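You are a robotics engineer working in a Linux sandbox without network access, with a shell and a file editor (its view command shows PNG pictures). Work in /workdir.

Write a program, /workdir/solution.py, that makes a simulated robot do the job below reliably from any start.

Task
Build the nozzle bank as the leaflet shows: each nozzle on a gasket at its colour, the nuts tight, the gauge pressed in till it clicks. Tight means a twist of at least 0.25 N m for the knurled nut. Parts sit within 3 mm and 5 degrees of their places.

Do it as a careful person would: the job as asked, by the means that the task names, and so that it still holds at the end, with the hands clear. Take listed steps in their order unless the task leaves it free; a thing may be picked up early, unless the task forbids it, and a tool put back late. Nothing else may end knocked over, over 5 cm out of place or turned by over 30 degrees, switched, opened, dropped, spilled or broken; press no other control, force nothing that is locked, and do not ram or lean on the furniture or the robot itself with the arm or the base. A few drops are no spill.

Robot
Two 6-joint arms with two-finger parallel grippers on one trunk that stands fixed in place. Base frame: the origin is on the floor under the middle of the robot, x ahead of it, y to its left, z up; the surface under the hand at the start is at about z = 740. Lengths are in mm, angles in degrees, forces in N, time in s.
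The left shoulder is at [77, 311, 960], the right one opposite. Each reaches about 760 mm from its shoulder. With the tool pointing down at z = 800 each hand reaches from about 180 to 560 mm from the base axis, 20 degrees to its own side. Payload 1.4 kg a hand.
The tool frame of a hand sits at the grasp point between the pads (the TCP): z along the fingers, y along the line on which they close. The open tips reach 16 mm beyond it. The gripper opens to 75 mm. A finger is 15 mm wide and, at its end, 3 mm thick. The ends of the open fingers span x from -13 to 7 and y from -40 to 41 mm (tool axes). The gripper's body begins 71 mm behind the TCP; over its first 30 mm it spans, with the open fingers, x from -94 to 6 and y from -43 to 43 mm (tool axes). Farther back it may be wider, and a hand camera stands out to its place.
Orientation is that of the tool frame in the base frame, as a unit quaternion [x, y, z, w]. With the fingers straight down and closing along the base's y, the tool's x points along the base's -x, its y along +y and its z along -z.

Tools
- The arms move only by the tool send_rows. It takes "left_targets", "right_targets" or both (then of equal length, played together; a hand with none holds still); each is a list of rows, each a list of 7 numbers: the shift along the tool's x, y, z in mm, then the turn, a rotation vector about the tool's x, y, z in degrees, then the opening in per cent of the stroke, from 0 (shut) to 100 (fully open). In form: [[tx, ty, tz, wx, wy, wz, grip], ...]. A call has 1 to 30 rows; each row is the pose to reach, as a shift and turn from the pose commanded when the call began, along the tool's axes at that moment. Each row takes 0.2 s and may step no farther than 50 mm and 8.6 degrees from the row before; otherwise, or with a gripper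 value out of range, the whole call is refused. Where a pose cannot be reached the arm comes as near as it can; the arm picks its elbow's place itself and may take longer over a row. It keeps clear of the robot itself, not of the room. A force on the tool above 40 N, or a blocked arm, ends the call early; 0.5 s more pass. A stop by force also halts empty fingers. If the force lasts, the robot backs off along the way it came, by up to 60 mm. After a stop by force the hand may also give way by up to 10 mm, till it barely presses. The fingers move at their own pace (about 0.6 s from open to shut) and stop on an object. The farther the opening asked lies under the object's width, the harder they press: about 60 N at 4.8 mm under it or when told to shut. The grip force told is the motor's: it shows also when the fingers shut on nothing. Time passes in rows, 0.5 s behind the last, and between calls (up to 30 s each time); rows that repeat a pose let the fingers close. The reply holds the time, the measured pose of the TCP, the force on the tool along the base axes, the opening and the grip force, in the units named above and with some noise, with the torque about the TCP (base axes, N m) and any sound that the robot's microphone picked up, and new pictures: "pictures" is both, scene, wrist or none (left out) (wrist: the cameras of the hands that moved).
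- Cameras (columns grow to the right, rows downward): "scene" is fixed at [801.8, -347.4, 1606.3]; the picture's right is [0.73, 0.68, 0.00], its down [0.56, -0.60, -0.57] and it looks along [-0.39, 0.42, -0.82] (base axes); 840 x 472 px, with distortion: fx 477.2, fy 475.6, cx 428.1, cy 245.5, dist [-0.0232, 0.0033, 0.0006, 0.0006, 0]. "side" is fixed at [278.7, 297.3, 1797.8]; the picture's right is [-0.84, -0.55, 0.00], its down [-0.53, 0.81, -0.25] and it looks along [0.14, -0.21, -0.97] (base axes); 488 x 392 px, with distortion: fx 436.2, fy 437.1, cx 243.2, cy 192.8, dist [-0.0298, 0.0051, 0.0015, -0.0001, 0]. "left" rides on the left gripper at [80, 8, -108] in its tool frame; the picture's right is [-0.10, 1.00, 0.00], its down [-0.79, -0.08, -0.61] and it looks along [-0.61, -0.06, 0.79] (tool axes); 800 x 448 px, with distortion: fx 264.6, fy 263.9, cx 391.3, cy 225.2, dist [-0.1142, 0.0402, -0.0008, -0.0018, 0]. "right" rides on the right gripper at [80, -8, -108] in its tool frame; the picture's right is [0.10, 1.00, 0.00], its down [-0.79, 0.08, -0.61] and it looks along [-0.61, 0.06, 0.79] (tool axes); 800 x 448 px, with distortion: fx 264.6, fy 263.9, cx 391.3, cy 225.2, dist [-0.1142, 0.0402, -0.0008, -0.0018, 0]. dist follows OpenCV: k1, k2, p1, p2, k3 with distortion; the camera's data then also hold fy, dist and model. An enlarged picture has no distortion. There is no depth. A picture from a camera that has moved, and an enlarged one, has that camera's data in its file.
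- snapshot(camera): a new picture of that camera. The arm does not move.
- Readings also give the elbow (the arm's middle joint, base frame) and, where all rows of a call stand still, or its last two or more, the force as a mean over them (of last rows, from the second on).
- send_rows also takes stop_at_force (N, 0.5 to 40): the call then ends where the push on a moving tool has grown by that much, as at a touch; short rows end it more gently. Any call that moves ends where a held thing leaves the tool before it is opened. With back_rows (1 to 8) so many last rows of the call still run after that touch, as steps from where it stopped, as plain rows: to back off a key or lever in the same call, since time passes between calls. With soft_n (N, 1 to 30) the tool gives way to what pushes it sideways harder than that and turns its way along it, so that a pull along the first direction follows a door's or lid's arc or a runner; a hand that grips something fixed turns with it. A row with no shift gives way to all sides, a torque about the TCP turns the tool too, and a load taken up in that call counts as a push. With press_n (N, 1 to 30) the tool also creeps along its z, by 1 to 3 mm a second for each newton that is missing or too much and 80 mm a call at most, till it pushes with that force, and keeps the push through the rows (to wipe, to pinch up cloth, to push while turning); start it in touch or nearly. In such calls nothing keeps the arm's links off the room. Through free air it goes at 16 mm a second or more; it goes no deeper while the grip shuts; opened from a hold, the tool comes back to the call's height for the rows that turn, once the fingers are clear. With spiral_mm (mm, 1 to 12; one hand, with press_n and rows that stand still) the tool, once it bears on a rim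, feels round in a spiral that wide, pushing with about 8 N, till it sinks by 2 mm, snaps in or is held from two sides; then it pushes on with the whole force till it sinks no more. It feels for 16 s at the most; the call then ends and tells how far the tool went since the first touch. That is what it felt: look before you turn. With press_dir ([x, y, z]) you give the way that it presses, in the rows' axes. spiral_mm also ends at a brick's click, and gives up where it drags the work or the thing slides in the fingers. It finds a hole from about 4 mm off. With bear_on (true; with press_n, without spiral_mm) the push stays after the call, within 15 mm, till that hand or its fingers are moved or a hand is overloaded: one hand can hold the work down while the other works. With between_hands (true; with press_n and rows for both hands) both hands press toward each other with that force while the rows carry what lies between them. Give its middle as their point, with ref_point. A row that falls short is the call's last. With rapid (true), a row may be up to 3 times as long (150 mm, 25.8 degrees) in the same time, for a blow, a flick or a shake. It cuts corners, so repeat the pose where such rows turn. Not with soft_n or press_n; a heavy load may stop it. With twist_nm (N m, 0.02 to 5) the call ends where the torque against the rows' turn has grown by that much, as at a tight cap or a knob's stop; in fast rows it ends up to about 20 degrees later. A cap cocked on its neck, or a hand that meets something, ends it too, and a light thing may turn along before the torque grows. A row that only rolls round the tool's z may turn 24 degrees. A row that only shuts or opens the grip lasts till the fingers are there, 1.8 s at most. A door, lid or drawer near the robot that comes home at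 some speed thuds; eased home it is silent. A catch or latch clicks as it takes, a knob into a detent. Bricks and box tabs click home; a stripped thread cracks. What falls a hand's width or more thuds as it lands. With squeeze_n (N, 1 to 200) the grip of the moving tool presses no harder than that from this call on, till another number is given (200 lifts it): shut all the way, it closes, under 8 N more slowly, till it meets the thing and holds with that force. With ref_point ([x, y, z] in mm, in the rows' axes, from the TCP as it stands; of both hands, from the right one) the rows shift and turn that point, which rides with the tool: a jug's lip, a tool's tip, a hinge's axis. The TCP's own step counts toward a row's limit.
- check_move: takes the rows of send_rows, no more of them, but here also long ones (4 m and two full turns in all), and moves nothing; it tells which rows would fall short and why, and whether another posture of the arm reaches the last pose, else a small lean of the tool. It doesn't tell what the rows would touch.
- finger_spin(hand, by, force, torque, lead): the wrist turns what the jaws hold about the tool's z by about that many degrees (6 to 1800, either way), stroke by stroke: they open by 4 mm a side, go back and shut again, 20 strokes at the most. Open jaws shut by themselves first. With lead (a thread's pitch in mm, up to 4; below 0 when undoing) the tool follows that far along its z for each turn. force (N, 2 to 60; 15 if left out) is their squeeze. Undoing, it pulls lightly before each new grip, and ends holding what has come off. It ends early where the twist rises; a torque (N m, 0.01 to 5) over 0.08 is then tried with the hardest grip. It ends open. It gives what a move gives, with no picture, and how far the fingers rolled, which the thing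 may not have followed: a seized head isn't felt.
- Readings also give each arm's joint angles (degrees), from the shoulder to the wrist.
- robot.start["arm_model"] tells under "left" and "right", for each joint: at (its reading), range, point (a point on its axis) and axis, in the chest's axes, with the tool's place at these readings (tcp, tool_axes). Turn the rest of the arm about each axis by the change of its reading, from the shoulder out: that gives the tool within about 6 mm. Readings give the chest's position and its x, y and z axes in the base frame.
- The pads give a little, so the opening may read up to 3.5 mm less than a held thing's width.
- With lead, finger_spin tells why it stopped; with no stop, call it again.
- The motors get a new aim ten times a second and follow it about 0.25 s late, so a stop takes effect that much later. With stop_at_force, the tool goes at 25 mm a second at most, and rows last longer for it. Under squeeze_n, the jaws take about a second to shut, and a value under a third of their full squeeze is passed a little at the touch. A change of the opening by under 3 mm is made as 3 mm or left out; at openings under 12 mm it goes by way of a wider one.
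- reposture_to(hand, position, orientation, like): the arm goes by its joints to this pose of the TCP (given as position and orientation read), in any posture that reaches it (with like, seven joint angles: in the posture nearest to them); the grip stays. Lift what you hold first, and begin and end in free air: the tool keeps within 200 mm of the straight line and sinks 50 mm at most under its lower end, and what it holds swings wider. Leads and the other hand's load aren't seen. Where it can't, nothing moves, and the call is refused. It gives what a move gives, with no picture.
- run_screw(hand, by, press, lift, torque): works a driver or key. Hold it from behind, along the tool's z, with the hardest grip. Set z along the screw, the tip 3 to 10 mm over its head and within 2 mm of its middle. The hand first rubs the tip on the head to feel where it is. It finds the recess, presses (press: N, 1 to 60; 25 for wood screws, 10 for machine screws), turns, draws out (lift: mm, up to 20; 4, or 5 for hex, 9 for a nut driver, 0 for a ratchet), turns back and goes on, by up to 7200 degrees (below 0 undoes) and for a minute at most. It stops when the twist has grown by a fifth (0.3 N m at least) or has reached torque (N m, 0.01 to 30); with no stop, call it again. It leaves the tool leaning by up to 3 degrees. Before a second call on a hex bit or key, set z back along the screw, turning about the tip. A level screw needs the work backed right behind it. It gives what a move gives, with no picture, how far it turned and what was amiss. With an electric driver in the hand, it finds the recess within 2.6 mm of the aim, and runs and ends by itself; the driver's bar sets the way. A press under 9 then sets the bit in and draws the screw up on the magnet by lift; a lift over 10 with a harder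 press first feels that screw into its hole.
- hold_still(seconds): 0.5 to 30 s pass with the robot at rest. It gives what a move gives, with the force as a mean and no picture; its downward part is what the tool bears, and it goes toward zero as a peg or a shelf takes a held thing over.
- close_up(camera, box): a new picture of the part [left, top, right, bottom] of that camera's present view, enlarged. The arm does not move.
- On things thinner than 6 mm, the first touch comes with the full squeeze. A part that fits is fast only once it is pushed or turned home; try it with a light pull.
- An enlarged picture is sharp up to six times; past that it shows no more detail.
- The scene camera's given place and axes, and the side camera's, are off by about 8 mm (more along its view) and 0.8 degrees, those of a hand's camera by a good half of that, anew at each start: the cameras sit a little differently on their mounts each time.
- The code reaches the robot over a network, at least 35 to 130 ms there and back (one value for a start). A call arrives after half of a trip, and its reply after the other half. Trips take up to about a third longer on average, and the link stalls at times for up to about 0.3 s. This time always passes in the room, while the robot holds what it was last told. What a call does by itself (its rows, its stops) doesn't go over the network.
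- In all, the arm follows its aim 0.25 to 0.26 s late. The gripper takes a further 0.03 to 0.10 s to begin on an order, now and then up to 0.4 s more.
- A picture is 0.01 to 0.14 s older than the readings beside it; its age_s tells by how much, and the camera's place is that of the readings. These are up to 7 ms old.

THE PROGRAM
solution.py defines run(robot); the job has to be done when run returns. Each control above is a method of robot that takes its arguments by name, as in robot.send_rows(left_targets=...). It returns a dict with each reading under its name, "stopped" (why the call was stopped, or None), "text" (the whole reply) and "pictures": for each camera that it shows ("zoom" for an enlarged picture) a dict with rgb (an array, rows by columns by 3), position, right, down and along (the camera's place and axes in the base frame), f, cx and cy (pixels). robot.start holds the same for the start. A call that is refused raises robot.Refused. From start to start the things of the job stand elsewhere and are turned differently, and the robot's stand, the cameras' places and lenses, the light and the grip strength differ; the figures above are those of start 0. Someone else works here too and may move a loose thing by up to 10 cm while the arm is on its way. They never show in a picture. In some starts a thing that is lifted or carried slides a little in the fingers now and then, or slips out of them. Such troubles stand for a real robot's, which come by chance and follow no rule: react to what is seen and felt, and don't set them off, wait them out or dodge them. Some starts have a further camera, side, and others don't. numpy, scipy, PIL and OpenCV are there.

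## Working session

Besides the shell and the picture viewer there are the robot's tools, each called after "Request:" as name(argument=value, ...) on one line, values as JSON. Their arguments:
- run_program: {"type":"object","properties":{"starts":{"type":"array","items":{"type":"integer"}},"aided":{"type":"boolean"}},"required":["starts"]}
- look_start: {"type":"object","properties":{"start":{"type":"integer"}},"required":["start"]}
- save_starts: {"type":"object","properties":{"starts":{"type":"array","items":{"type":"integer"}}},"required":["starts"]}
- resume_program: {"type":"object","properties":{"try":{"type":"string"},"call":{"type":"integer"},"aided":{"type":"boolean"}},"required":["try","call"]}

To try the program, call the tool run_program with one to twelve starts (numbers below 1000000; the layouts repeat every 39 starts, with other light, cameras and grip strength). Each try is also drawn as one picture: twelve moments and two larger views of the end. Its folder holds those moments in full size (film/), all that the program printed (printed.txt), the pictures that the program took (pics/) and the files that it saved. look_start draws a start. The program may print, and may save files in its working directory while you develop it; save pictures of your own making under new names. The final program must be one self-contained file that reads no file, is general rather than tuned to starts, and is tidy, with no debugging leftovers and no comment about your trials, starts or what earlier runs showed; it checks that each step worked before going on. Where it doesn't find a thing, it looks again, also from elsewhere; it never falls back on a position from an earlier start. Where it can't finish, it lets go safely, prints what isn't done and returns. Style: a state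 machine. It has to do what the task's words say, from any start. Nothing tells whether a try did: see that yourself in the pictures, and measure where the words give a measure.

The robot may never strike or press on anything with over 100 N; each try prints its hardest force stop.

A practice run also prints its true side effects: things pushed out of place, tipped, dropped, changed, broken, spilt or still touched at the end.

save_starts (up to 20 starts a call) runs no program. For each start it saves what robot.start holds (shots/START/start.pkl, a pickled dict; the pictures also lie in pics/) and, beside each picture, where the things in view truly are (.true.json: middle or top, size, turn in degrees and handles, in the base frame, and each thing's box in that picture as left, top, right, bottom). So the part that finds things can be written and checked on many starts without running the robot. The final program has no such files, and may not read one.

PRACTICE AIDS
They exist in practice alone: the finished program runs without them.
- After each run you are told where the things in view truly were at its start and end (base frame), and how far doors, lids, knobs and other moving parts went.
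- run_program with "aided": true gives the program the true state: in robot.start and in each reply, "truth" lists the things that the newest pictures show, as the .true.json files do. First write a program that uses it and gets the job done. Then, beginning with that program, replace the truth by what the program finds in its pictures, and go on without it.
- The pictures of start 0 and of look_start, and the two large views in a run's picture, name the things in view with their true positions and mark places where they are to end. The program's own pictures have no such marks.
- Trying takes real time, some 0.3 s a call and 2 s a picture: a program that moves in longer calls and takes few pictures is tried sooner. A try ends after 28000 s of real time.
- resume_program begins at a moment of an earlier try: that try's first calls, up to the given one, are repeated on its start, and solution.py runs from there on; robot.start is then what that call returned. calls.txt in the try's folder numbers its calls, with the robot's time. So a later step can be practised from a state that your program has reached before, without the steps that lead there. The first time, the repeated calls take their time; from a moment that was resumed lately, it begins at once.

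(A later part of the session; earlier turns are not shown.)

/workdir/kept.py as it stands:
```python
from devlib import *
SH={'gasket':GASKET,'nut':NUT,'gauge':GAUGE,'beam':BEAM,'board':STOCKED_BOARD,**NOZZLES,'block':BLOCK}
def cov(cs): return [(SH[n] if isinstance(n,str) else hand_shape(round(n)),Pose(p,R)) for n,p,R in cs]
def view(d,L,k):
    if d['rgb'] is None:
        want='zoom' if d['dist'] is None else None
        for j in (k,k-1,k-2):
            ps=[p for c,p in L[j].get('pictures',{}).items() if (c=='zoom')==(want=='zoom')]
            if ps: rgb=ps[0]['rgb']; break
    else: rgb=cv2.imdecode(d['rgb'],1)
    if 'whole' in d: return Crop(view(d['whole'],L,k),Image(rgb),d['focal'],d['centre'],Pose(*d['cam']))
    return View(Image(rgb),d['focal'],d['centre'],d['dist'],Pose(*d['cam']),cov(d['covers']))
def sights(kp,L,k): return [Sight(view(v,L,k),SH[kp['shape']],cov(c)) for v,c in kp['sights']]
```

Request:
run_program(starts=[78,81,82,83,86,90,92,94,95,97,100,102], aided=true)

```text
start 78: the program ran to its end; ended at 1171 s after 472 calls; force stops 0; side effects: none; picture: runs/037_start78/film.png
truly, at the start (base frame, mm): manifold block middle [567.0, 34.0, 778.0], turned -104.0 degrees; white gasket middle [450.0, 223.0, 759.0], turned -90.0 degrees; yellow nozzle middle [507.0, 263.0, 769.0], turned 171.0 degrees; white gasket middle [450.0, 161.0, 759.0], turned -90.0 degrees; blue nozzle middle [351.0, 421.0, 761.0], turned 52.0 degrees; white gasket middle [450.0, 2.0, 759.0], turned -90.0 degrees; green nozzle middle [291.0, 188.0, 761.0], turned 130.0 degrees; white gasket middle [450.0, -60.0, 759.0], turned -90.0 degrees; red nozzle middle [513.0, 393.0, 769.0], turned 28.0 degrees; knurled nut middle [414.0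, -191.0, 758.0], turned 2.0 degrees; knurled nut middle [423.0, -276.0, 758.0], turned 81.0 degrees; knurled nut middle [522.0, -197.0, 758.0], turned -90.0 degrees; knurled nut middle [597.0, -271.0, 758.0], turned 143.0 degrees; vacuum gauge middle [353.0, -153.0, 759.0], turned -28.0 degrees; nozzle bank board middle [568.0, 55.0, 754.0], turned -90.0 degrees
truly, at the end (base frame, mm): manifold block middle [304.0, -28.0, 770.0], turned -114.0 degrees; white gasket middle [345.0, 56.0, 792.0], turned -97.0 degrees; yellow nozzle middle [507.0, 263.0, 769.0], turned 171.0 degrees; white gasket middle [318.0, -8.0, 792.0], turned -124.0 degrees; blue nozzle middle [351.0, 421.0, 761.0], turned 52.0 degrees; white gasket middle [192.0, -126.0, 742.0], turned -32.0 degrees; green nozzle middle [291.0, 188.0, 761.0], turned 130.0 degrees; white gasket middle [290.0, -73.0, 792.0], turned -70.0 degrees; red nozzle middle [513.0, 393.0, 769.0], turned 28.0 degrees; knurled nut middle [414.0, -191.0, 758.0], turned 2.0 degrees; knurled nut middle [423.0, -276.0, 758.0], turned 81.0 degrees; knurled nut middle [522.0, -197.0, 758.0], turned -90.0 degrees; knurled nut middle [597.0, -271.0, 758.0], turned 143.0 degrees; vacuum gauge middle [353.0, -153.0, 759.0], turned -28.0 degrees; gas meter middle [240.0, -735.0, 940.0], turned 180.0 degrees; dust cap middle [305.0, -750.0, 1075.0], turned -180.0 degrees
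129 Setback: the gasket is not in the fingers
208 Setback: the gasket is not in the fingers
316 Setback: there is no way to take the gasket
367 Setback: there is no way to take the gasket
418 Setback: there is no way to take the gasket
469 Setback: there is no way to take the gasket
472 Not done: put on the gasket at the red port; put on the yellow nozzle at the yellow port; put on the blue nozzle at the blue port; put on the green nozzle at the green port; put on the red nozzle at the red port; put on the nut at the yellow port; put on the nut at the blue port; put on the nut at the green port; put on the nut at the red port; tighten the nut at the yellow port; tighten the nut at the blue port; tighten the nut at the green port; tighten the nut at the red port; press in the gauge at the gauge port

start 81: the program ran to its end; ended at 1434 s after 652 calls; force stops 0; side effects: none; picture: runs/037_start81/film.png
truly, at the start (base frame, mm): manifold block middle [568.0, -30.0, 778.0], turned 90.0 degrees; white gasket middle [400.0, 223.0, 759.0], turned -90.0 degrees; yellow nozzle middle [460.0, 290.0, 769.0], turned -90.0 degrees; white gasket middle [400.0, 161.0, 759.0], turned -90.0 degrees; blue nozzle middle [264.0, 308.0, 761.0], turned -69.0 degrees; white gasket middle [400.0, 2.0, 759.0], turned -90.0 degrees; green nozzle middle [386.0, 273.0, 769.0], turned -73.0 degrees; white gasket middle [400.0, -60.0, 759.0], turned -90.0 degrees; red nozzle middle [427.0, 414.0, 769.0], turned -88.0 degrees; knurled nut middle [352.0, -190.0, 755.0], turned -166.0 degrees; knurled nut middle [181.0, -196.0, 750.0], turned 138.0 degrees; knurled nut middle [472.0, -197.0, 758.0], turned -90.0 degrees; knurled nut middle [489.0, -289.0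, 758.0], turned -14.0 degrees; vacuum gauge middle [299.0, -124.0, 759.0], turned 111.0 degrees; nozzle bank board middle [518.0, 55.0, 754.0], turned -90.0 degrees
truly, at the end (base frame, mm): manifold block middle [303.0, 112.0, 770.0], turned 89.0 degrees; white gasket middle [301.0, 229.0, 792.0], turned 13.0 degrees; yellow nozzle middle [115.0, -54.0, 752.0], turned 1.0 degrees; white gasket middle [200.0, 122.0, 742.0], turned -49.0 degrees; blue nozzle middle [298.0, 89.0, 815.0], turned -124.0 degrees; white gasket middle [300.0, 159.0, 792.0], turned -101.0 degrees; green nozzle middle [300.0, 159.0, 815.0], turned -71.0 degrees; white gasket middle [298.0, 89.0, 792.0], turned -114.0 degrees; red nozzle middle [302.0, 228.0, 815.0], turned -90.0 degrees; knurled nut middle [352.0, -190.0, 755.0], turned -166.0 degrees; knurled nut middle [181.0, -196.0, 750.0], turned 138.0 degrees; knurled nut middle [472.0, -197.0, 758.0], turned -90.0 degrees; knurled nut middle [489.0, -289.0, 758.0], turned -14.0 degrees; vacuum gauge middle [299.0, -124.0, 759.0], turned 111.0 degrees; gas meter middle [190.0, -735.0, 940.0], turned 180.0 degrees; dust cap middle [255.0, -750.0, 1075.0], turned -180.0 degrees
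99 Setback: the gasket is not in the fingers
299 Setback: the yellow nozzle is not in the fingers
387 Setback: no yellow nozzle has been found
477 Setback: no yellow nozzle has been found
563 Setback: no yellow nozzle has been found
649 Setback: no yellow nozzle has been found
652 Not done: put on the yellow nozzle at the yellow port; put on the nut at the red port; put on the nut at the green port; put on the nut at the blue port; put on the nut at the yellow port; tighten the nut at the red port; tighten the nut at the green port; tighten the nut at the blue port; tighten the nut at the yellow port; press in the gauge at the gauge port

start 82: the program ran to its end; ended at 1420 s after 651 calls; force stops 0; side effects: nb nozzle1 on the floor; picture: runs/037_start82/film.png
truly, at the start (base frame, mm): manifold block middle [661.0, 78.0, 778.0], turned -84.0 degrees; white gasket middle [500.0, 223.0, 759.0], turned -90.0 degrees; yellow nozzle middle [560.0, 290.0, 769.0], turned -90.0 degrees; white gasket middle [500.0, 161.0, 759.0], turned -90.0 degrees; blue nozzle middle [272.0, 220.0, 761.0], turned -73.0 degrees; white gasket middle [500.0, 2.0, 759.0], turned -90.0 degrees; green nozzle middle [498.0, 290.0, 769.0], turned -90.0 degrees; white gasket middle [500.0, -60.0, 759.0], turned -90.0 degrees; red nozzle middle [551.0, 448.0, 752.0], turned 17.0 degrees; knurled nut middle [502.0, -217.0, 758.0], turned -176.0 degrees; knurled nut middle [315.0, -237.0, 750.0], turned 74.0 degrees; knurled nut middle [593.0, -168.0, 758.0], turned -149.0 degrees; knurled nut middle [589.0, -257.0, 758.0], turned -170.0 degrees; vacuum gauge middle [438.0, -118.0, 759.0], turned 79.0 degrees; gas meter middle [290.0, -735.0, 940.0], turned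 180.0 degrees; dust cap middle [355.0, -750.0, 1075.0], turned -180.0 degrees
truly, at the end (base frame, mm): manifold block middle [343.0, 15.0, 770.0], turned -99.0 degrees; white gasket middle [361.0, 107.0, 792.0], turned -115.0 degrees; yellow nozzle middle [361.0, 107.0, 815.0], turned 1.0 degrees; white gasket middle [351.0, 38.0, 792.0], turned 34.0 degrees; blue nozzle middle [550.0, -167.0, 12.0], turned 35.0 degrees; white gasket middle [340.0, -32.0, 792.0], turned -24.0 degrees; green nozzle middle [498.0, 290.0, 769.0], turned -90.0 degrees; white gasket middle [328.0, -101.0, 792.0], turned -27.0 degrees; red nozzle middle [551.0, 448.0, 752.0], turned 17.0 degrees; knurled nut middle [502.0, -217.0, 758.0], turned -176.0 degrees; knurled nut middle [315.0, -237.0, 750.0], turned 74.0 degrees; knurled nut middle [593.0, -168.0, 758.0], turned -149.0 degrees; knurled nut middle [589.0, -257.0, 758.0], turned -170.0 degrees; vacuum gauge middle [438.0, -118.0, 759.0], turned 79.0 degrees; gas meter middle [290.0, -735.0, 940.0], turned 180.0 degrees; dust cap middle [355.0, -750.0, 1075.0], turned -180.0 degrees
129 Setback: the gasket is not in the fingers
283 Setback: the blue nozzle is not in the fingers
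376 Setback: no blue nozzle has been found
466 Setback: no blue nozzle has been found
556 Setback: no blue nozzle has been found
648 Setback: no blue nozzle has been found
651 Not done: put on the blue nozzle at the blue port; put on the green nozzle at the green port; put on the red nozzle at the red port; put on the nut at the yellow port; put on the nut at the blue port; put on the nut at the green port; put on the nut at the red port; tighten the nut at the yellow port; tighten the nut at the blue port; tighten the nut at the green port; tighten the nut at the red port; press in the gauge at the gauge port

start 83: the program ran to its end; ended at 2475 s after 1175 calls; force stops 0; side effects: none; picture: runs/037_start83/film.png
truly, at the start (base frame, mm): manifold block middle [546.0, 11.0, 778.0], turned -90.0 degrees; white gasket middle [452.0, 187.0, 759.0], turned -90.0 degrees; yellow nozzle middle [475.0, 257.0, 769.0], turned -111.0 degrees; white gasket middle [453.0, 125.0, 759.0], turned -90.0 degrees; blue nozzle middle [282.0, 197.0, 761.0], turned 27.0 degrees; white gasket middle [454.0, -34.0, 759.0], turned -90.0 degrees; green nozzle middle [422.0, 241.0, 769.0], turned 25.0 degrees; white gasket middle [454.0, -96.0, 759.0], turned -90.0 degrees; red nozzle middle [486.0, 326.0, 769.0], turned 98.0 degrees; knurled nut middle [455.0, -233.0, 758.0], turned -90.0 degrees; knurled nut middle [456.0, -305.0, 758.0], turned -90.0 degrees; knurled nut middle [527.0, -232.0, 758.0], turned -90.0 degrees; knurled nut middle [636.0, -251.0, 758.0], turned -2.0 degrees; vacuum gauge middle [430.0, -160.0, 767.0], turned -138.0 degrees; gas meter middle [240.0, -785.0, 940.0], turned 180.0 degrees
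truly, at the end (base frame, mm): manifold block middle [303.0, -53.0, 770.0], turned -90.0 degrees; white gasket middle [308.0, 40.0, 792.0], turned -96.0 degrees; yellow nozzle middle [308.0, 40.0, 815.0], turned -111.0 degrees; white gasket middle [307.0, -30.0, 792.0], turned -170.0 degrees; blue nozzle middle [307.0, -30.0, 815.0], turned 46.0 degrees; white gasket middle [307.0, -100.0, 792.0], turned -47.0 degrees; green nozzle middle [183.0, -106.0, 761.0], turned -72.0 degrees; white gasket middle [306.0, -170.0, 792.0], turned -74.0 degrees; red nozzle middle [306.0, -170.0, 815.0], turned 83.0 degrees; knurled nut middle [307.0, -30.0, 798.0], turned -102.0 degrees; knurled nut middle [456.0, -305.0, 758.0], turned -90.0 degrees; knurled nut middle [308.0, 40.0, 798.0], turned -19.0 degrees; knurled nut middle [304.0, -102.0, 804.0], turned -144.0 degrees; vacuum gauge middle [430.0, -160.0, 767.0], turned -138.0 degrees; gas meter middle [240.0, -785.0, 940.0], turned 180.0 degrees; dust cap middle [305.0, -800.0, 1075.0], turned -180.0 degrees
104 Setback: the gasket is not in the fingers
162 Setback: the left arm does not reach that far
285 Setback: the green nozzle is not in the fingers
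506 Setback: the nut is not in the fingers
606 Setback: the nut is not in the fingers
715 Setback: the green nozzle does not sit on its place
804 Setback: a part has left the green port
896 Setback: no gasket has been found
988 Setback: no gasket has been found
1080 Setback: no gasket has been found
1172 Setback: no gasket has been found
1175 Not done: put on the gasket at the green port; put on the green nozzle at the green port; put on the nut at the green port; put on the nut at the red port; tighten the nut at the yellow port; tighten the nut at the blue port; tighten the nut at the green port; tighten the nut at the red port; press in the gauge at the gauge port

start 86: the program ran to its end; ended at 2154 s after 1048 calls; force stops 0; side effects: none; picture: runs/037_start86/film.png
truly, at the start (base frame, mm): manifold block middle [601.0, 157.0, 778.0], turned 87.0 degrees; white gasket middle [450.0, 223.0, 759.0], turned -90.0 degrees; yellow nozzle middle [478.0, 302.0, 769.0], turned 94.0 degrees; white gasket middle [450.0, 161.0, 759.0], turned -90.0 degrees; blue nozzle middle [378.0, 362.0, 761.0], turned -91.0 degrees; white gasket middle [450.0, 2.0, 759.0], turned -90.0 degrees; green nozzle middle [363.0, 207.0, 761.0], turned -113.0 degrees; white gasket middle [450.0, -60.0, 759.0], turned -90.0 degrees; red nozzle middle [510.0, 360.0, 769.0], turned -90.0 degrees; knurled nut middle [450.0, -197.0, 758.0], turned -90.0 degrees; knurled nut middle [317.0, -148.0, 750.0], turned -9.0 degrees; knurled nut middle [557.0, -210.0, 758.0], turned 169.0 degrees; knurled nut middle [536.0, -314.0, 756.0], turned 73.0 degrees; vacuum gauge middle [416.0, -117.0, 759.0], turned 92.0 degrees; gas meter middle [240.0, -735.0, 940.0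], turned 180.0 degrees; nozzle bank board middle [568.0, 55.0, 754.0], turned -90.0 degrees
truly, at the end (base frame, mm): manifold block middle [303.0, 85.0, 770.0], turned 97.0 degrees; white gasket middle [281.0, 265.0, 742.0], turned 30.0 degrees; yellow nozzle middle [310.0, -9.0, 813.0], turned 142.0 degrees; white gasket middle [284.0, 200.0, 792.0], turned -94.0 degrees; blue nozzle middle [302.0, 61.0, 815.0], turned 96.0 degrees; white gasket middle [293.0, 130.0, 792.0], turned -127.0 degrees; green nozzle middle [293.0, 130.0, 815.0], turned -106.0 degrees; white gasket middle [302.0, 61.0, 792.0], turned -90.0 degrees; red nozzle middle [285.0, 199.0, 815.0], turned -84.0 degrees; knurled nut middle [293.0, 130.0, 798.0], turned -81.0 degrees; knurled nut middle [285.0, 200.0, 798.0], turned 153.0 degrees; knurled nut middle [301.0, 60.0, 809.0], turned -92.0 degrees; knurled nut middle [536.0, -315.0, 756.0], turned 73.0 degrees; vacuum gauge middle [416.0, -109.0, 757.0], turned 85.0 degrees; gas meter middle [240.0, -735.0, 940.0], turned 180.0 degrees; dust cap middle [305.0, -750.0, 1075.0], turned -180.0 degrees
81 Setback: the gasket is not in the fingers
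303 Setback: the blue nozzle is not in the fingers
391 Setback: the yellow nozzle is not in the fingers
564 Setback: the nut is not in the fingers
718 Setback: the nut does not go on
819 Setback: the nut does not go on
992 Setback: the nut does not go on
1045 Setback: the nut does not sit on its place
1048 Not done: put on the nut at the blue port; put on the nut at the yellow port; tighten the nut at the red port; tighten the nut at the green port; tighten the nut at the blue port; tighten the nut at the yellow port; press in the gauge at the gauge port

start 90: the program ran to its end; ended at 2180 s after 1017 calls; force stops 0; side effects: none; picture: runs/037_start90/film.png
truly, at the start (base frame, mm): manifold block middle [584.0, 78.0, 778.0], turned -106.0 degrees; white gasket middle [400.0, 173.0, 759.0], turned -90.0 degrees; yellow nozzle middle [462.0, 211.0, 769.0], turned 160.0 degrees; white gasket middle [400.0, 111.0, 759.0], turned -90.0 degrees; blue nozzle middle [343.0, 306.0, 752.0], turned -99.0 degrees; white gasket middle [400.0, -48.0, 759.0], turned -90.0 degrees; green nozzle middle [247.0, 252.0, 761.0], turned 90.0 degrees; white gasket middle [400.0, -110.0, 759.0], turned -90.0 degrees; red nozzle middle [459.0, 357.0, 769.0], turned 61.0 degrees; knurled nut middle [400.0, -247.0, 758.0], turned -90.0 degrees; knurled nut middle [223.0, -199.0, 750.0], turned -88.0 degrees; knurled nut middle [476.0, -282.0, 758.0], turned 79.0 degrees; knurled nut middle [475.0, -345.0, 758.0], turned -69.0 degrees; vacuum gauge middle [380.0, -178.0, 767.0], turned 56.0 degrees; nozzle bank board middle [518.0, 5.0, 754.0], turned -90.0 degrees
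truly, at the end (base frame, mm): manifold block middle [297.0, 21.0, 770.0], turned -91.0 degrees; white gasket middle [303.0, 115.0, 792.0], turned -130.0 degrees; yellow nozzle middle [303.0, 115.0, 815.0], turned 161.0 degrees; white gasket middle [301.0, 45.0, 792.0], turned -106.0 degrees; blue nozzle middle [302.0, 45.0, 815.0], turned -100.0 degrees; white gasket middle [344.0, -153.0, 742.0], turned -169.0 degrees; green nozzle middle [300.0, -25.0, 813.0], turned -44.0 degrees; white gasket middle [299.0, -95.0, 792.0], turned -80.0 degrees; red nozzle middle [300.0, -95.0, 815.0], turned 65.0 degrees; knurled nut middle [303.0, 115.0, 798.0], turned -102.0 degrees; knurled nut middle [134.0, 111.0, 761.0], turned -16.0 degrees; knurled nut middle [302.0, 45.0, 798.0], turned 52.0 degrees; knurled nut middle [300.0, -25.0, 798.0], turned -74.0 degrees; vacuum gauge middle [380.0, -178.0, 767.0], turned 56.0 degrees; gas meter middle [190.0, -785.0, 940.0], turned 180.0 degrees; dust cap middle [255.0, -800.0, 1075.0], turned -180.0 degrees
127 Setback: the gasket is not in the fingers
243 Setback: the left arm was stopped: stopped in row 4 (left hand): the held thing left the tool; the commanded pose is now the measured one
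339 Setback: the green nozzle is not where it was
406 Setback: the green nozzle is not in the fingers
468 Setback: the right arm was stopped: stopped in row 4 (right hand): the held thing left the tool; the commanded pose is now the measured one
607 Setback: the nut is not in the fingers
762 Setback: no nut has been found
816 Setback: there is no way to take the nut
906 Setback: no nut has been found
960 Setback: no nut has been found
1014 Setback: no nut has been found
1017 Not done: put on the nut at the red port; tighten the nut at the yellow port; tighten the nut at the blue port; tighten the nut at the green port; tighten the nut at the red port; press in the gauge at the gauge port

start 92: the program ran to its end; ended at 1788 s after 878 calls; force stops 0; side effects: none; picture: runs/037_start92/film.png
truly, at the start (base frame, mm): manifold block middle [630.0, 220.0, 778.0], turned 104.0 degrees; white gasket middle [450.0, 223.0, 759.0], turned -90.0 degrees; yellow nozzle middle [510.0, 290.0, 769.0], turned -90.0 degrees; white gasket middle [450.0, 161.0, 759.0], turned -90.0 degrees; blue nozzle middle [305.0, 325.0, 761.0], turned -139.0 degrees; white gasket middle [450.0, 2.0, 759.0], turned -90.0 degrees; green nozzle middle [420.0, 287.0, 769.0], turned 94.0 degrees; white gasket middle [450.0, -60.0, 759.0], turned -90.0 degrees; red nozzle middle [511.0, 400.0, 769.0], turned -125.0 degrees; knurled nut middle [411.0, -184.0, 757.0], turned -85.0 degrees; knurled nut middle [446.0, -315.0, 756.0], turned -71.0 degrees; knurled nut middle [522.0, -178.0, 758.0], turned -3.0 degrees; knurled nut middle [595.0, -212.0, 758.0], turned -150.0 degrees; vacuum gauge middle [480.0, -110.0, 767.0], turned -1.0 degrees; gas meter middle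 [240.0, -735.0, 940.0], turned 180.0 degrees; nozzle bank board middle [568.0, 55.0, 754.0], turned -90.0 degrees
truly, at the end (base frame, mm): manifold block middle [327.0, 1.0, 770.0], turned 83.0 degrees; white gasket middle [337.0, 117.0, 792.0], turned -102.0 degrees; yellow nozzle middle [311.0, -91.0, 815.0], turned -93.0 degrees; white gasket middle [329.0, 47.0, 792.0], turned -102.0 degrees; blue nozzle middle [320.0, -22.0, 815.0], turned -142.0 degrees; white gasket middle [319.0, -22.0, 792.0], turned -148.0 degrees; green nozzle middle [328.0, 47.0, 815.0], turned 22.0 degrees; white gasket middle [310.0, -92.0, 792.0], turned -154.0 degrees; red nozzle middle [337.0, 117.0, 815.0], turned -137.0 degrees; knurled nut middle [328.0, 46.0, 809.0], turned 75.0 degrees; knurled nut middle [446.0, -315.0, 756.0], turned -71.0 degrees; knurled nut middle [337.0, 117.0, 798.0], turned -21.0 degrees; knurled nut middle [595.0, -212.0, 758.0], turned -150.0 degrees; vacuum gauge middle [480.0, -110.0, 767.0], turned -1.0 degrees; gas meter middle [240.0, -735.0, 940.0], turned 180.0 degrees; dust cap middle [305.0, -750.0, 1075.0], turned -180.0 degrees
65 Setback: the left arm was stopped: stopped in row 4 (left hand): the held thing left the tool; the commanded pose is now the measured one
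196 Setback: the gasket is not in the fingers
337 Setback: the green nozzle is not in the fingers
462 Setback: the blue nozzle is not where it was
528 Setback: the blue nozzle is not in the fingers
660 Setback: the nut is not in the fingers
718 Setback: the right arm does not reach that far
723 Setback: the left arm does not reach that far
819 Setback: the nut does not sit on its place
875 Setback: the nut does not sit on its place
878 Not done: put on the nut at the green port; put on the nut at the blue port; put on the nut at the yellow port; tighten the nut at the red port; tighten the nut at the green port; tighten the nut at the blue port; tighten the nut at the yellow port; press in the gauge at the gauge port

start 94: the program ran to its end; ended at 1117 s after 491 calls; force stops 0; side effects: none; picture: runs/037_start94/film.png
truly, at the start (base frame, mm): manifold block middle [510.0, 22.0, 778.0], turned -96.0 degrees; white gasket middle [400.0, 223.0, 759.0], turned -90.0 degrees; yellow nozzle middle [460.0, 290.0, 769.0], turned -90.0 degrees; white gasket middle [400.0, 161.0, 759.0], turned -90.0 degrees; blue nozzle middle [292.0, 224.0, 761.0], turned -63.0 degrees; white gasket middle [400.0, 2.0, 759.0], turned -90.0 degrees; green nozzle middle [331.0, 318.0, 752.0], turned -51.0 degrees; white gasket middle [400.0, -60.0, 759.0], turned -90.0 degrees; red nozzle middle [416.0, 394.0, 769.0], turned 118.0 degrees; knurled nut middle [400.0, -197.0, 758.0], turned -90.0 degrees; knurled nut middle [359.0, -272.0, 756.0], turned -91.0 degrees; knurled nut middle [472.0, -197.0, 758.0], turned -90.0 degrees; knurled nut middle [537.0, -231.0, 758.0], turned 164.0 degrees; vacuum gauge middle [354.0, -132.0, 759.0], turned -49.0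 degrees; nozzle bank board middle [518.0, 55.0, 754.0], turned -90.0 degrees
truly, at the end (base frame, mm): manifold block middle [278.0, -27.0, 770.0], turned -98.0 degrees; white gasket middle [294.0, 66.0, 792.0], turned -159.0 degrees; yellow nozzle middle [294.0, 66.0, 815.0], turned -99.0 degrees; white gasket middle [285.0, -4.0, 792.0], turned -141.0 degrees; blue nozzle middle [222.0, -5.0, 752.0], turned -115.0 degrees; white gasket middle [275.0, -74.0, 792.0], turned 60.0 degrees; green nozzle middle [331.0, 318.0, 752.0], turned -51.0 degrees; white gasket middle [266.0, -143.0, 792.0], turned 171.0 degrees; red nozzle middle [416.0, 394.0, 769.0], turned 118.0 degrees; knurled nut middle [400.0, -197.0, 758.0], turned -90.0 degrees; knurled nut middle [359.0, -272.0, 756.0], turned -91.0 degrees; knurled nut middle [472.0, -197.0, 758.0], turned -90.0 degrees; knurled nut middle [537.0, -231.0, 758.0], turned 164.0 degrees; vacuum gauge middle [354.0, -132.0, 759.0], turned -49.0 degrees; gas meter middle [190.0, -735.0, 940.0], turned 180.0 degrees
108 Setback: the gasket is not in the fingers
271 Setback: the blue nozzle is not in the fingers
326 Setback: there is no way to take the blue nozzle
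380 Setback: there is no way to take the blue nozzle
434 Setback: there is no way to take the blue nozzle
488 Setback: there is no way to take the blue nozzle
491 Not done: put on the blue nozzle at the blue port; put on the green nozzle at the green port; put on the red nozzle at the red port; put on the nut at the yellow port; put on the nut at the blue port; put on the nut at the green port; put on the nut at the red port; tighten the nut at the yellow port; tighten the nut at the blue port; tighten the nut at the green port; tighten the nut at the red port; press in the gauge at the gauge port

start 95: the program ran to its end; ended at 1615 s after 733 calls; force stops 0; side effects: nb nozzle2 on the floor; picture: runs/037_start95/film.png
truly, at the start (base frame, mm): manifold block middle [651.0, 3.0, 778.0], turned -88.0 degrees; white gasket middle [502.0, 219.0, 759.0], turned -91.0 degrees; yellow nozzle middle [563.0, 286.0, 769.0], turned -91.0 degrees; white gasket middle [502.0, 157.0, 759.0], turned -91.0 degrees; blue nozzle middle [446.0, 346.0, 752.0], turned 113.0 degrees; white gasket middle [500.0, -2.0, 759.0], turned -91.0 degrees; green nozzle middle [375.0, 204.0, 761.0], turned -105.0 degrees; white gasket middle [499.0, -64.0, 759.0], turned -91.0 degrees; red nozzle middle [549.0, 346.0, 769.0], turned -24.0 degrees; knurled nut middle [459.0, -210.0, 757.0], turned -176.0 degrees; knurled nut middle [490.0, -297.0, 758.0], turned -92.0 degrees; knurled nut middle [631.0, -231.0, 758.0], turned -165.0 degrees; knurled nut middle [625.0, -314.0, 758.0], turned -106.0 degrees; vacuum gauge middle [524.0, -188.0, 767.0], turned -119.0 degrees; gas meter middle [290.0, -735.0, 940.0], turned 180.0 degrees; dust cap middle [225.0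, -750.0, 1075.0], turned -180.0 degrees
truly, at the end (base frame, mm): manifold block middle [302.0, -25.0, 770.0], turned -90.0 degrees; white gasket middle [306.0, 68.0, 792.0], turned -95.0 degrees; yellow nozzle middle [306.0, 68.0, 815.0], turned 6.0 degrees; white gasket middle [306.0, -2.0, 792.0], turned -106.0 degrees; blue nozzle middle [306.0, -1.0, 815.0], turned -179.0 degrees; white gasket middle [306.0, -72.0, 792.0], turned -9.0 degrees; green nozzle middle [285.0, -308.0, 12.0], turned -151.0 degrees; white gasket middle [305.0, -142.0, 792.0], turned -168.0 degrees; red nozzle middle [314.0, 449.0, 761.0], turned -125.0 degrees; knurled nut middle [459.0, -210.0, 757.0], turned -175.0 degrees; knurled nut middle [490.0, -296.0, 758.0], turned -92.0 degrees; knurled nut middle [631.0, -231.0, 758.0], turned -165.0 degrees; knurled nut middle [625.0, -314.0, 757.0], turned -106.0 degrees; vacuum gauge middle [524.0, -188.0, 767.0], turned -119.0 degrees; gas meter middle [290.0, -735.0, 940.0], turned 180.0 degrees; dust cap middle [225.0, -750.0, 1075.0], turned -180.0 degrees
210 Setback: the gasket is not in the fingers
361 Setback: the green nozzle is not in the fingers
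454 Setback: no green nozzle has been found
546 Setback: no green nozzle has been found
638 Setback: no green nozzle has been found
730 Setback: no green nozzle has been found
733 Not done: put on the green nozzle at the green port; put on the red nozzle at the red port; put on the nut at the yellow port; put on the nut at the blue port; put on the nut at the green port; put on the nut at the red port; tighten the nut at the yellow port; tighten the nut at the blue port; tighten the nut at the green port; tighten the nut at the red port; press in the gauge at the gauge port

start 97: the program ran to its end; ended at 1083 s after 474 calls; force stops 0; side effects: none; picture: runs/037_start97/film.png
truly, at the start (base frame, mm): manifold block middle [529.0, 109.0, 778.0], turned -89.0 degrees; white gasket middle [400.0, 223.0, 759.0], turned -90.0 degrees; yellow nozzle middle [460.0, 290.0, 769.0], turned -90.0 degrees; white gasket middle [400.0, 161.0, 759.0], turned -90.0 degrees; blue nozzle middle [257.0, 242.0, 761.0], turned -7.0 degrees; white gasket middle [400.0, 2.0, 759.0], turned -90.0 degrees; green nozzle middle [400.0, 267.0, 769.0], turned -3.0 degrees; white gasket middle [400.0, -60.0, 759.0], turned -90.0 degrees; red nozzle middle [460.0, 360.0, 769.0], turned -90.0 degrees; knurled nut middle [400.0, -197.0, 758.0], turned -90.0 degrees; knurled nut middle [400.0, -269.0, 758.0], turned -90.0 degrees; knurled nut middle [579.0, -204.0, 758.0], turned -53.0 degrees; knurled nut middle [465.0, -238.0, 758.0], turned -9.0 degrees; vacuum gauge middle [403.0, -125.0, 773.0], turned -90.0 degrees; gas meter middle [190.0, -735.0, 940.0], turned 180.0 degrees; dust cap middle [255.0, -750.0, 1075.0], turned -180.0 degrees
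truly, at the end (base frame, mm): manifold block middle [303.0, -24.0, 770.0], turned -90.0 degrees; white gasket middle [308.0, 69.0, 792.0], turned -44.0 degrees; yellow nozzle middle [308.0, 69.0, 815.0], turned -92.0 degrees; white gasket middle [306.0, -71.0, 792.0], turned 13.0 degrees; blue nozzle middle [307.0, -1.0, 815.0], turned 17.0 degrees; white gasket middle [307.0, -1.0, 792.0], turned -90.0 degrees; green nozzle middle [334.0, -368.0, 752.0], turned 157.0 degrees; white gasket middle [306.0, -141.0, 792.0], turned -167.0 degrees; red nozzle middle [460.0, 360.0, 769.0], turned -90.0 degrees; knurled nut middle [400.0, -197.0, 758.0], turned -90.0 degrees; knurled nut middle [400.0, -269.0, 758.0], turned -90.0 degrees; knurled nut middle [579.0, -204.0, 758.0], turned -53.0 degrees; knurled nut middle [465.0, -238.0, 758.0], turned -9.0 degrees; vacuum gauge middle [403.0, -125.0, 773.0], turned -90.0 degrees; gas meter middle [190.0, -735.0, 940.0], turned 180.0 degrees; dust cap middle [255.0, -750.0, 1075.0], turned -180.0 degrees
90 Setback: the gasket is not in the fingers
195 Setback: the yellow nozzle is not where it was
301 Setback: the green nozzle is not in the fingers
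410 Setback: the right arm was stopped: stopped in row 10 (right hand): the arm was blocked; the commanded pose is now the measured one
413 Setback: the right arm was stopped: stopped in row 4 (right hand): the arm was blocked (hand on something outside); the commanded pose is now the measured one
468 Setback: the right arm was stopped: stopped in row 23 (right hand): the arm was blocked; the commanded pose is now the measured one
471 Setback: the right arm was stopped: stopped in row 3 (right hand): the arm was blocked; the commanded pose is now the measured one
474 Not done: put on the green nozzle at the green port; put on the red nozzle at the red port; put on the nut at the yellow port; put on the nut at the blue port; put on the nut at the green port; put on the nut at the red port; tighten the nut at the yellow port; tighten the nut at the blue port; tighten the nut at the green port; tighten the nut at the red port; press in the gauge at the gauge port

start 100: the program ran to its end; ended at 2592 s after 1275 calls; force stops 0; side effects: none; picture: runs/037_start100/film.png
truly, at the start (base frame, mm): manifold block middle [608.0, 55.0, 778.0], turned -99.0 degrees; white gasket middle [450.0, 173.0, 759.0], turned -90.0 degrees; yellow nozzle middle [510.0, 240.0, 769.0], turned -90.0 degrees; white gasket middle [450.0, 111.0, 759.0], turned -90.0 degrees; blue nozzle middle [300.0, 272.0, 761.0], turned 152.0 degrees; white gasket middle [450.0, -48.0, 759.0], turned -90.0 degrees; green nozzle middle [460.0, 251.0, 769.0], turned -67.0 degrees; white gasket middle [450.0, -110.0, 759.0], turned -90.0 degrees; red nozzle middle [497.0, 353.0, 769.0], turned 60.0 degrees; knurled nut middle [252.0, -128.0, 750.0], turned 152.0 degrees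; knurled nut middle [412.0, -302.0, 757.0], turned 155.0 degrees; knurled nut middle [569.0, -243.0, 758.0], turned 99.0 degrees; knurled nut middle [572.0, -325.0, 758.0], turned 61.0 degrees; vacuum gauge middle [385.0, -133.0, 759.0], turned 151.0 degrees; nozzle bank board middle [568.0, 5.0, 754.0], turned -90.0 degrees
truly, at the end (base frame, mm): manifold block middle [336.0, 49.0, 770.0], turned -98.0 degrees; white gasket middle [353.0, 141.0, 792.0], turned -55.0 degrees; yellow nozzle middle [354.0, 142.0, 815.0], turned 86.0 degrees; white gasket middle [344.0, 72.0, 792.0], turned -101.0 degrees; blue nozzle middle [344.0, 72.0, 815.0], turned 152.0 degrees; white gasket middle [333.0, 3.0, 792.0], turned -74.0 degrees; green nozzle middle [333.0, 3.0, 815.0], turned -148.0 degrees; white gasket middle [323.0, -67.0, 792.0], turned -108.0 degrees; red nozzle middle [323.0, -67.0, 815.0], turned 55.0 degrees; knurled nut middle [354.0, 141.0, 798.0], turned -154.0 degrees; knurled nut middle [334.0, 3.0, 798.0], turned 139.0 degrees; knurled nut middle [344.0, 72.0, 798.0], turned 177.0 degrees; knurled nut middle [457.0, 295.0, 758.0], turned 78.0 degrees; vacuum gauge middle [385.0, -133.0, 759.0], turned 151.0 degrees; gas meter middle [240.0, -785.0, 940.0], turned 180.0 degrees; dust cap middle [305.0, -800.0, 1075.0], turned -180.0 degrees
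136 Setback: the gasket is not in the fingers
241 Setback: the left arm was stopped: stopped in row 7 (left hand): the held thing left the tool; the commanded pose is now the measured one
361 Setback: the left arm was stopped: stopped in row 5 (left hand): the held thing left the tool; the commanded pose is now the measured one
417 Setback: the blue nozzle is not where it was
505 Setback: the green nozzle is not in the fingers
649 Setback: the left arm fell short
689 Setback: the nut is not in the fingers
812 Setback: the nut is not in the fingers
979 Setback: the nut does not go on
1000 Setback: the left arm was stopped: stopped in row 9 (left hand): the held thing left the tool; the commanded pose is now the measured one
1147 Setback: the nut does not go on
1263 Setback: the nut does not go on
1275 Not done: put on the nut at the red port; tighten the nut at the yellow port; tighten the nut at the blue port; tighten the nut at the green port; tighten the nut at the red port; press in the gauge at the gauge port

start 102: the program ran to its end; ended at 1211 s after 529 calls; force stops 0; side effects: none; picture: runs/037_start102/film.png
truly, at the start (base frame, mm): manifold block middle [534.0, 186.0, 778.0], turned 87.0 degrees; white gasket middle [400.0, 223.0, 759.0], turned -90.0 degrees; yellow nozzle middle [446.0, 250.0, 769.0], turned 67.0 degrees; white gasket middle [400.0, 161.0, 759.0], turned -90.0 degrees; blue nozzle middle [276.0, 257.0, 761.0], turned 64.0 degrees; white gasket middle [400.0, 2.0, 759.0], turned -90.0 degrees; green nozzle middle [398.0, 290.0, 769.0], turned -90.0 degrees; white gasket middle [400.0, -60.0, 759.0], turned -90.0 degrees; red nozzle middle [457.0, 393.0, 769.0], turned -42.0 degrees; knurled nut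 middle [421.0, -241.0, 758.0], turned -150.0 degrees; knurled nut middle [373.0, -313.0, 755.0], turned -162.0 degrees; knurled nut middle [502.0, -176.0, 758.0], turned 42.0 degrees; knurled nut middle [544.0, -311.0, 757.0], turned 41.0 degrees; vacuum gauge middle [361.0, -124.0, 759.0], turned -138.0 degrees; nozzle bank board middle [518.0, 55.0, 754.0], turned -90.0 degrees
truly, at the end (base frame, mm): manifold block middle [283.0, 9.0, 770.0], turned 82.0 degrees; white gasket middle [295.0, 125.0, 792.0], turned -48.0 degrees; yellow nozzle middle [160.0, 53.0, 752.0], turned -119.0 degrees; white gasket middle [285.0, 55.0, 792.0], turned -27.0 degrees; blue nozzle middle [276.0, -13.0, 815.0], turned 52.0 degrees; white gasket middle [275.0, -14.0, 792.0], turned 18.0 degrees; green nozzle middle [286.0, 56.0, 815.0], turned -100.0 degrees; white gasket middle [265.0, -84.0, 792.0], turned -84.0 degrees; red nozzle middle [295.0, 125.0, 815.0], turned -47.0 degrees; knurled nut middle [421.0, -241.0, 758.0], turned -150.0 degrees; knurled nut middle [373.0, -313.0, 755.0], turned -162.0 degrees; knurled nut middle [502.0, -176.0, 758.0], turned 42.0 degrees; knurled nut middle [544.0, -311.0, 757.0], turned 41.0 degrees; vacuum gauge middle [361.0, -124.0, 759.0], turned -138.0 degrees; gas meter middle [190.0, -735.0, 940.0], turned 180.0 degrees; dust cap middle [255.0, -750.0, 1075.0], turned -180.0 degrees
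92 Setback: the gasket is not in the fingers
278 Setback: the yellow nozzle is not in the fingers
332 Setback: there is no way to take the yellow nozzle
384 Setback: there is no way to take the yellow nozzle
436 Setback: there is no way to take the yellow nozzle
526 Setback: no yellow nozzle has been found
529 Not done: put on the yellow nozzle at the yellow port; put on the nut at the red port; put on the nut at the green port; put on the nut at the blue port; put on the nut at the yellow port; tighten the nut at the red port; tighten the nut at the green port; tighten the nut at the blue port; tighten the nut at the yellow port; press in the gauge at the gauge port
```

```bash
cd /workdir; cat n.sh; cat kp.py; for s in 81 86 90; do echo == $s; grep -n -E "DROP|sits gasket|missing|!!|INSPECT|SURVEY" runs/037_start$s/notes.txt | head -24; done
```

```text
#!/bin/bash
# n.sh RUN a b : notes between calls
awk -v a=$2 -v b=$3 '$1>=a && $1<=b' runs/$1/notes.txt | grep -v "${4:-settle}" | cut -c1-150
"""kp.py RUN:k[:shape] ... overlays of kept fits"""
from kept import *
def over(run,ks,shape=None,cache={}):
    if run not in cache: cache.clear(); cache[run]=load(sorted(glob.glob(f'runs/{run}*'))[0]+'/log.pkl')
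    L=cache[run]; out=[]
    for k in ks:
        for kp in L[k].get('keep',[]):
            if (shape and kp['shape']!=shape) or (not shape and kp['shape']=='block'): continue
            s=sights(kp,L,k)[-1]; n=s.view.image.size[0]
            out.append(overlay(s,Pose(*kp['pose']),400/n if n<500 else 1,f"{run[:3]}/{run[9:]} {k} {kp['shape']} {kp['score']:.2f}"))
    return out
if __name__=='__main__':
    ims=[]
    for a in sys.argv[1:]:
        run,ks,*sh=a.split(':'); ims+=over(run,map(int,ks.split(',')),*sh)
    mont(ims,3 if len(ims)>4 else 2,'v/a.png')
== 81
2:0 SURVEY 
6:38   missing [] [9, 9]
40:87   sits gasket red True False
48:95 DROP gasket [-6.7 -1.8  0. ]
50:99 !! Setback: the gasket is not in the fingers
52:103 SURVEY 
58:174   missing ['gasket'] [9, 9]
59:174 INSPECT gasket
62:178   sits gasket yellow True False
65:181   sits gasket red True False
80:199   sits gasket green True False
95:226   sits gasket blue True False
148:295 DROP yellow nozzle [-10.8  -0.5   0. ]
150:299 !! Setback: the yellow nozzle is not in the fingers
152:303 SURVEY 
158:374   missing ['yellow nozzle'] [9, 9]
159:374 INSPECT yellow nozzle
165:378   sits gasket yellow True False
175:387 !! Setback: no yellow nozzle has been found
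177:389 SURVEY 
183:464   missing ['yellow nozzle'] [9, 9]
184:464 INSPECT yellow nozzle
190:468   sits gasket yellow True False
200:477 !! Setback: no yellow nozzle has been found
== 86
2:0 SURVEY 
6:38   missing [] [9, 9]
33:77 DROP gasket [-3.7 36.4  0. ]
35:81 !! Setback: the gasket is not in the fingers
37:85 SURVEY 
43:160   missing ['gasket'] [9, 9]
44:160 INSPECT gasket
47:164   sits gasket yellow True False
62:186   sits gasket red True False
77:211   sits gasket green True False
96:246   sits gasket blue True False
134:299 DROP blue nozzle [10.6 -3.9  0. ]
136:303 !! Setback: the blue nozzle is not in the fingers
138:307 SURVEY 
144:344   missing [] [9, 9]
145:344 INSPECT blue nozzle
148:348   sits gasket yellow True False
151:351   sits gasket blue True False
180:387 DROP yellow nozzle [20.5 11.6  0. ]
182:391 !! Setback: the yellow nozzle is not in the fingers
184:395 SURVEY 
190:432   missing [] [9, 9]
191:432 INSPECT yellow nozzle
194:436   sits gasket yellow True False
== 90
2:0 SURVEY 
6:38   missing [] [9, 9]
40:91   sits gasket yellow True False
55:114   sits gasket blue True False
63:123 DROP gasket [43.8 -6.1  0. ]
65:127 !! Setback: the gasket is not in the fingers
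67:131 SURVEY 
73:167   missing [] [9, 9]
74:167 INSPECT gasket
77:171   sits gasket yellow True False
80:174   sits gasket blue True False
95:193   sits gasket green True False
110:213   sits gasket red True False
133:243 !! Setback: the left arm was stopped: stopped in row 4 (left hand): the held thing left the tool; the commanded pose is now the measured one
135:247 SURVEY 
141:284   missing [] [9, 9]
142:284 INSPECT blue nozzle
148:291   sits gasket blue True False
151:294   sits gasket green True False
154:298   sits gasket red True False
182:339 !! Setback: the green nozzle is not where it was
184:341 SURVEY 
190:378   missing [] [9, 9]
191:378 INSPECT green nozzle
```

```bash
cd /workdir && ./n.sh 037_start81 174 182; ./n.sh 037_start86 160 165;  ./n.sh 037_start90 167 215; ./n.sh 037_start90 284 470 | grep -v "fit block"; python3 kp.py 037_start81:178,181,378 037_start86:164,348,351 037_start90:193,294
```

```text
174   missing ['gasket'] [9, 9]
174 INSPECT gasket
178   fit block 0.60 0.94 [ 1.5 -0.5 -0.8 -0.3  0.  -0. ]
178   fit gasket 0.44 0.92 [-0.4  0.  -0.2  0.2 -0.7 -0. ]
178   sits gasket yellow True False
181   fit block 0.61 0.95 [-0.2  0.2 -0.   0.1  0.2 -0.2]
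181   fit gasket 0.61 0.92 [ 0.1 -0.3 -0.5  0.1  0.1 -0. ]
181   sits gasket red True False
181 PICK gasket
181   grip 2.0  [402.8   1.9 759. ] 0 blk [-96.  -99.1  19.3]
160   missing ['gasket'] [9, 9]
160 INSPECT gasket
164   fit block 0.62 0.97 [ 0.5 -0.6 -0.2 -0.2  0.2  0.1]
164   fit gasket 0.45 0.92 [-0.4  0.1 -0.1  1.  -0.5 -0. ]
164   sits gasket yellow True False
164 PICK gasket
164   grip 2.0  [448. 159. 759.] 0 blk [  69.2 -155.    20.7]
167   fit beam 0.62 0.52 [ 7.5 -1.6  2.7  0.  -0.   0.6]
167   fit block 0.64 0.94 [ 1.7  1.1 -0.1 -0.1  0.   1.4]
167   fit block 0.64 0.94 [ 1.7  1.1 -0.1 -0.2  0.1  1.4]
167   fit block 0.60 0.94 [-0.6 -0.3 -1.2  0.   0.  -0.1]
167   fit block 0.60 0.94 [-1.  -0.2 -1.3  0.   0.5 -0.1]
167   missing [] [9, 9]
167 INSPECT gasket
171   fit block 0.71 0.95 [ 0.8  0.2  0.2 -0.   0.  -0.1]
171   fit gasket 0.59 0.92 [-0.   0.4 -0.9 -0.5 -0.1 -0. ]
171   sits gasket yellow True False
174   fit block 0.73 0.95 [-0.9  0.8 -0.   0.1  0.1  0. ]
174   fit gasket 0.54 0.90 [ 0.   0.1 -0.8  0.1  0.2  0. ]
174   sits gasket blue True False
174 PICK gasket
174   grip 2.0  [353.2 -23.4 742. ] 0 blk [52.  52.2  2. ]
176   fit gasket 0.67 0.65 [-0.9  0.7 -0.2 -0.3 -0.7 -0. ]
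179   round left gasket 0 [-1.   0.2  1.6]
181   shut 27.7 8.1
182 FIT gasket
185   fit gasket 0.47 1.00 [  3.8  -0.7  10.3   1.4 -21.1  -0.6]
185   fit block 0.74 0.87 [-1.  -0.6  0.9 -0.1  0.   0.1]
188   height 56.2
188   insert green True [ 0.8 -1.7  6.2]
193   fit block 0.79 0.34 [ 1.  -0.3 -0.8 -0.1  0.1  0. ]
193   fit gasket 0.53 0.71 [ 0.6 -0.4  0.6  1.   0.7  0. ]
193   sits gasket green True False
193 PICK gasket
194   grip 2.0  [ 406.9 -115.4  759. ] 0 blk [142.9 106.4  18.7]
196   fit gasket 0.73 1.00 [-0.5  3.8  0.6 -0.6 -2.4  0. ]
200   round right gasket 0 [-0.9 -1.  -0.6]
202   shut 27.7 15.2
203 FIT gasket
206   fit gasket 0.60 1.00 [-1.3  0.7  0.9 -2.8 -2.   0.1]
206   fit block 0.70 0.78 [ 1.   2.5 -0.1  0.3 -0.3 -0. ]
208   height 52.0
208   insert red True [-0.5  0.6  2. ]
213   fit block 0.69 0.87 [-1.5 -0.7  0.1 -0.1  0.1  0. ]
213   fit gasket 0.61 0.90 [ 0.   0.3 -1.1 -0.4  0.1 -0. ]
213   sits gasket red True False
213 PICK yellow nozzle
214   grip 30.0  [465.2 208.4 769. ] 0 blk [-179.6  162.7   28.9]
284   fit beam 0.57 0.77 [ 5.4 -1.8 -0.3  0.  -0.   0.7]
284   missing [] [9, 9]
284 INSPECT blue nozzle
288   fit yellow 0.50 1.00 [ 0.4  0.5  1.4 -0.2 -1.5  0. ]
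288   sits yellow nozzle yellow True False
291   fit gasket 0.55 0.90 [-0.4  0.1  0.   1.3  0.7 -0. ]
291   sits gasket blue True False
294   fit gasket 0.45 0.85 [-0.7  0.  -0.1 -0.1 -5.3  0. ]
294   sits gasket green True False
298   fit gasket 0.65 0.92 [-0.1  0.3 -0.8 -0.6 -0.3 -0. ]
298   sits gasket red True False
298 PICK blue nozzle
299   grip 21.0 rough [329.8 199.7 752.4] 97 blk [-169.2   26.4   12.1]
301   fit blue 0.60 0.63 [ 0.3  0.2 -0.3 -0.  -0.7 -1.9]
303   round left blue nozzle 0 [ 0.   0.2 -1.2]
305   shut 46.3 16.3
306 SET_DOWN blue nozzle
308   fit blue 0.58 1.00 [-1.6  1.5 -0.5  0.2 -7.9 -0.4]
313   fit blue 0.64 1.00 [-5.4 -2.3 -0.1 -0.3 -0.2 -0.1]
313 PICK blue nozzle
313   grip 30.0  [407.8 268.4 760.3] 97 blk [-238.4  103.8   20.1]
316   fit blue 0.53 1.00 [ 0.7  1.  -1.1  0.4  0.3  0.3]
319   round left blue nozzle 37 [-0.8  2.2  1.1]
321   shut 19.2 17.3
322 FIT blue nozzle
327   fit blue 0.57 1.00 [ 0.1  0.3 -1.1 -0.2 -1.1  0.3]
332   height 54.5
332   insert blue True [ 0.3 -0.6  0.8]
337   fit blue 0.71 0.60 [-0.5 -0.3  0.5 -1.3  0.4 -0. ]
337   sits blue nozzle blue True False
337 PICK green nozzle
337   grip 30.0  [248.5 247.5 761. ] 0 blk [-216.9  -57.4   19.9]
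339   fit green 0.00 1.00 [ 0.  0.  0. -0.  0. -0.]
339 !! Setback: the green nozzle is not where it was
339 RECOVER green nozzle
341 SURVEY 
378   fit beam 0.72 0.62 [ 6.7 -1.5  2.1  0.  -0.   0.5]
378   missing [] [9, 9]
378 INSPECT green nozzle
382   fit yellow 0.60 1.00 [-0.4  0.6  1.9 -0.1 -0.6 -0. ]
382   sits yellow nozzle yellow True False
385   fit blue 0.61 1.00 [-0.3 -0.1  1.4 -0.1 -0.6  0. ]
385   sits blue nozzle blue True False
388   fit gasket 0.40 0.92 [-0.3  0.  -0.4 -0.3 -0.5  0. ]
388   sits gasket green True False
392   fit gasket 0.64 0.92 [ 0.   0.3 -1.  -0.6 -0.2  0. ]
392   sits gasket red True False
392 PICK green nozzle
393   grip 30.0  [296.9 308.4 761. ] 0 blk [-277.9   -7.6   20.7]
395   fit green 0.58 1.00 [ 2.   1.1  0.9  0.6 -0.6  0. ]
398   round left green nozzle 0 [ 0.2 -0.5 -0.2]
400   shut 19.6 17.0
401 FIT green nozzle
402 DROP green nozzle [ 6.5 46.   0. ]
406   shut 0.0 0.1
406 !! Setback: the green nozzle is not in the fingers
406 RECOVER green nozzle
410 SURVEY 
445   fit beam 0.62 0.53 [ 7.7 -1.5  3.5  0.   0.   0.5]
445   missing [] [9, 9]
445 INSPECT green nozzle
449   fit yellow 0.61 1.00 [-0.3  0.6  1.8 -0.  -0.6  0. ]
449   sits yellow nozzle yellow True False
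452   fit blue 0.63 1.00 [-0.   0.2  1.7 -0.1 -0.6  0. ]
452   sits blue nozzle blue True False
455   fit gasket 0.50 0.92 [-0.9  0.  -0.9  0.2 -2.2 -0. ]
455   sits gasket green True False
459   fit gasket 0.59 0.92 [-0.5  0.4  0.2  3.  -2.4  0. ]
459   sits gasket red True False
459 PICK green nozzle
459   grip 36.5  [397.9 -30.8 760.4] 97 blk [60.7 96.4 20.4]
461   fit green 0.59 0.86 [ 0.1  2.7 -1.1 -0.   0.2 -0.7]
464   round right green nozzle 38 [1.2 1.8 1. ]
466   shut 19.5 16.9
467 FIT green nozzle
468 !! Setback: the right arm was stopped: stopped in row 4 (right hand): the held thing left the tool; the commanded pose is now the measured one
468 RECOVER green nozzle
```

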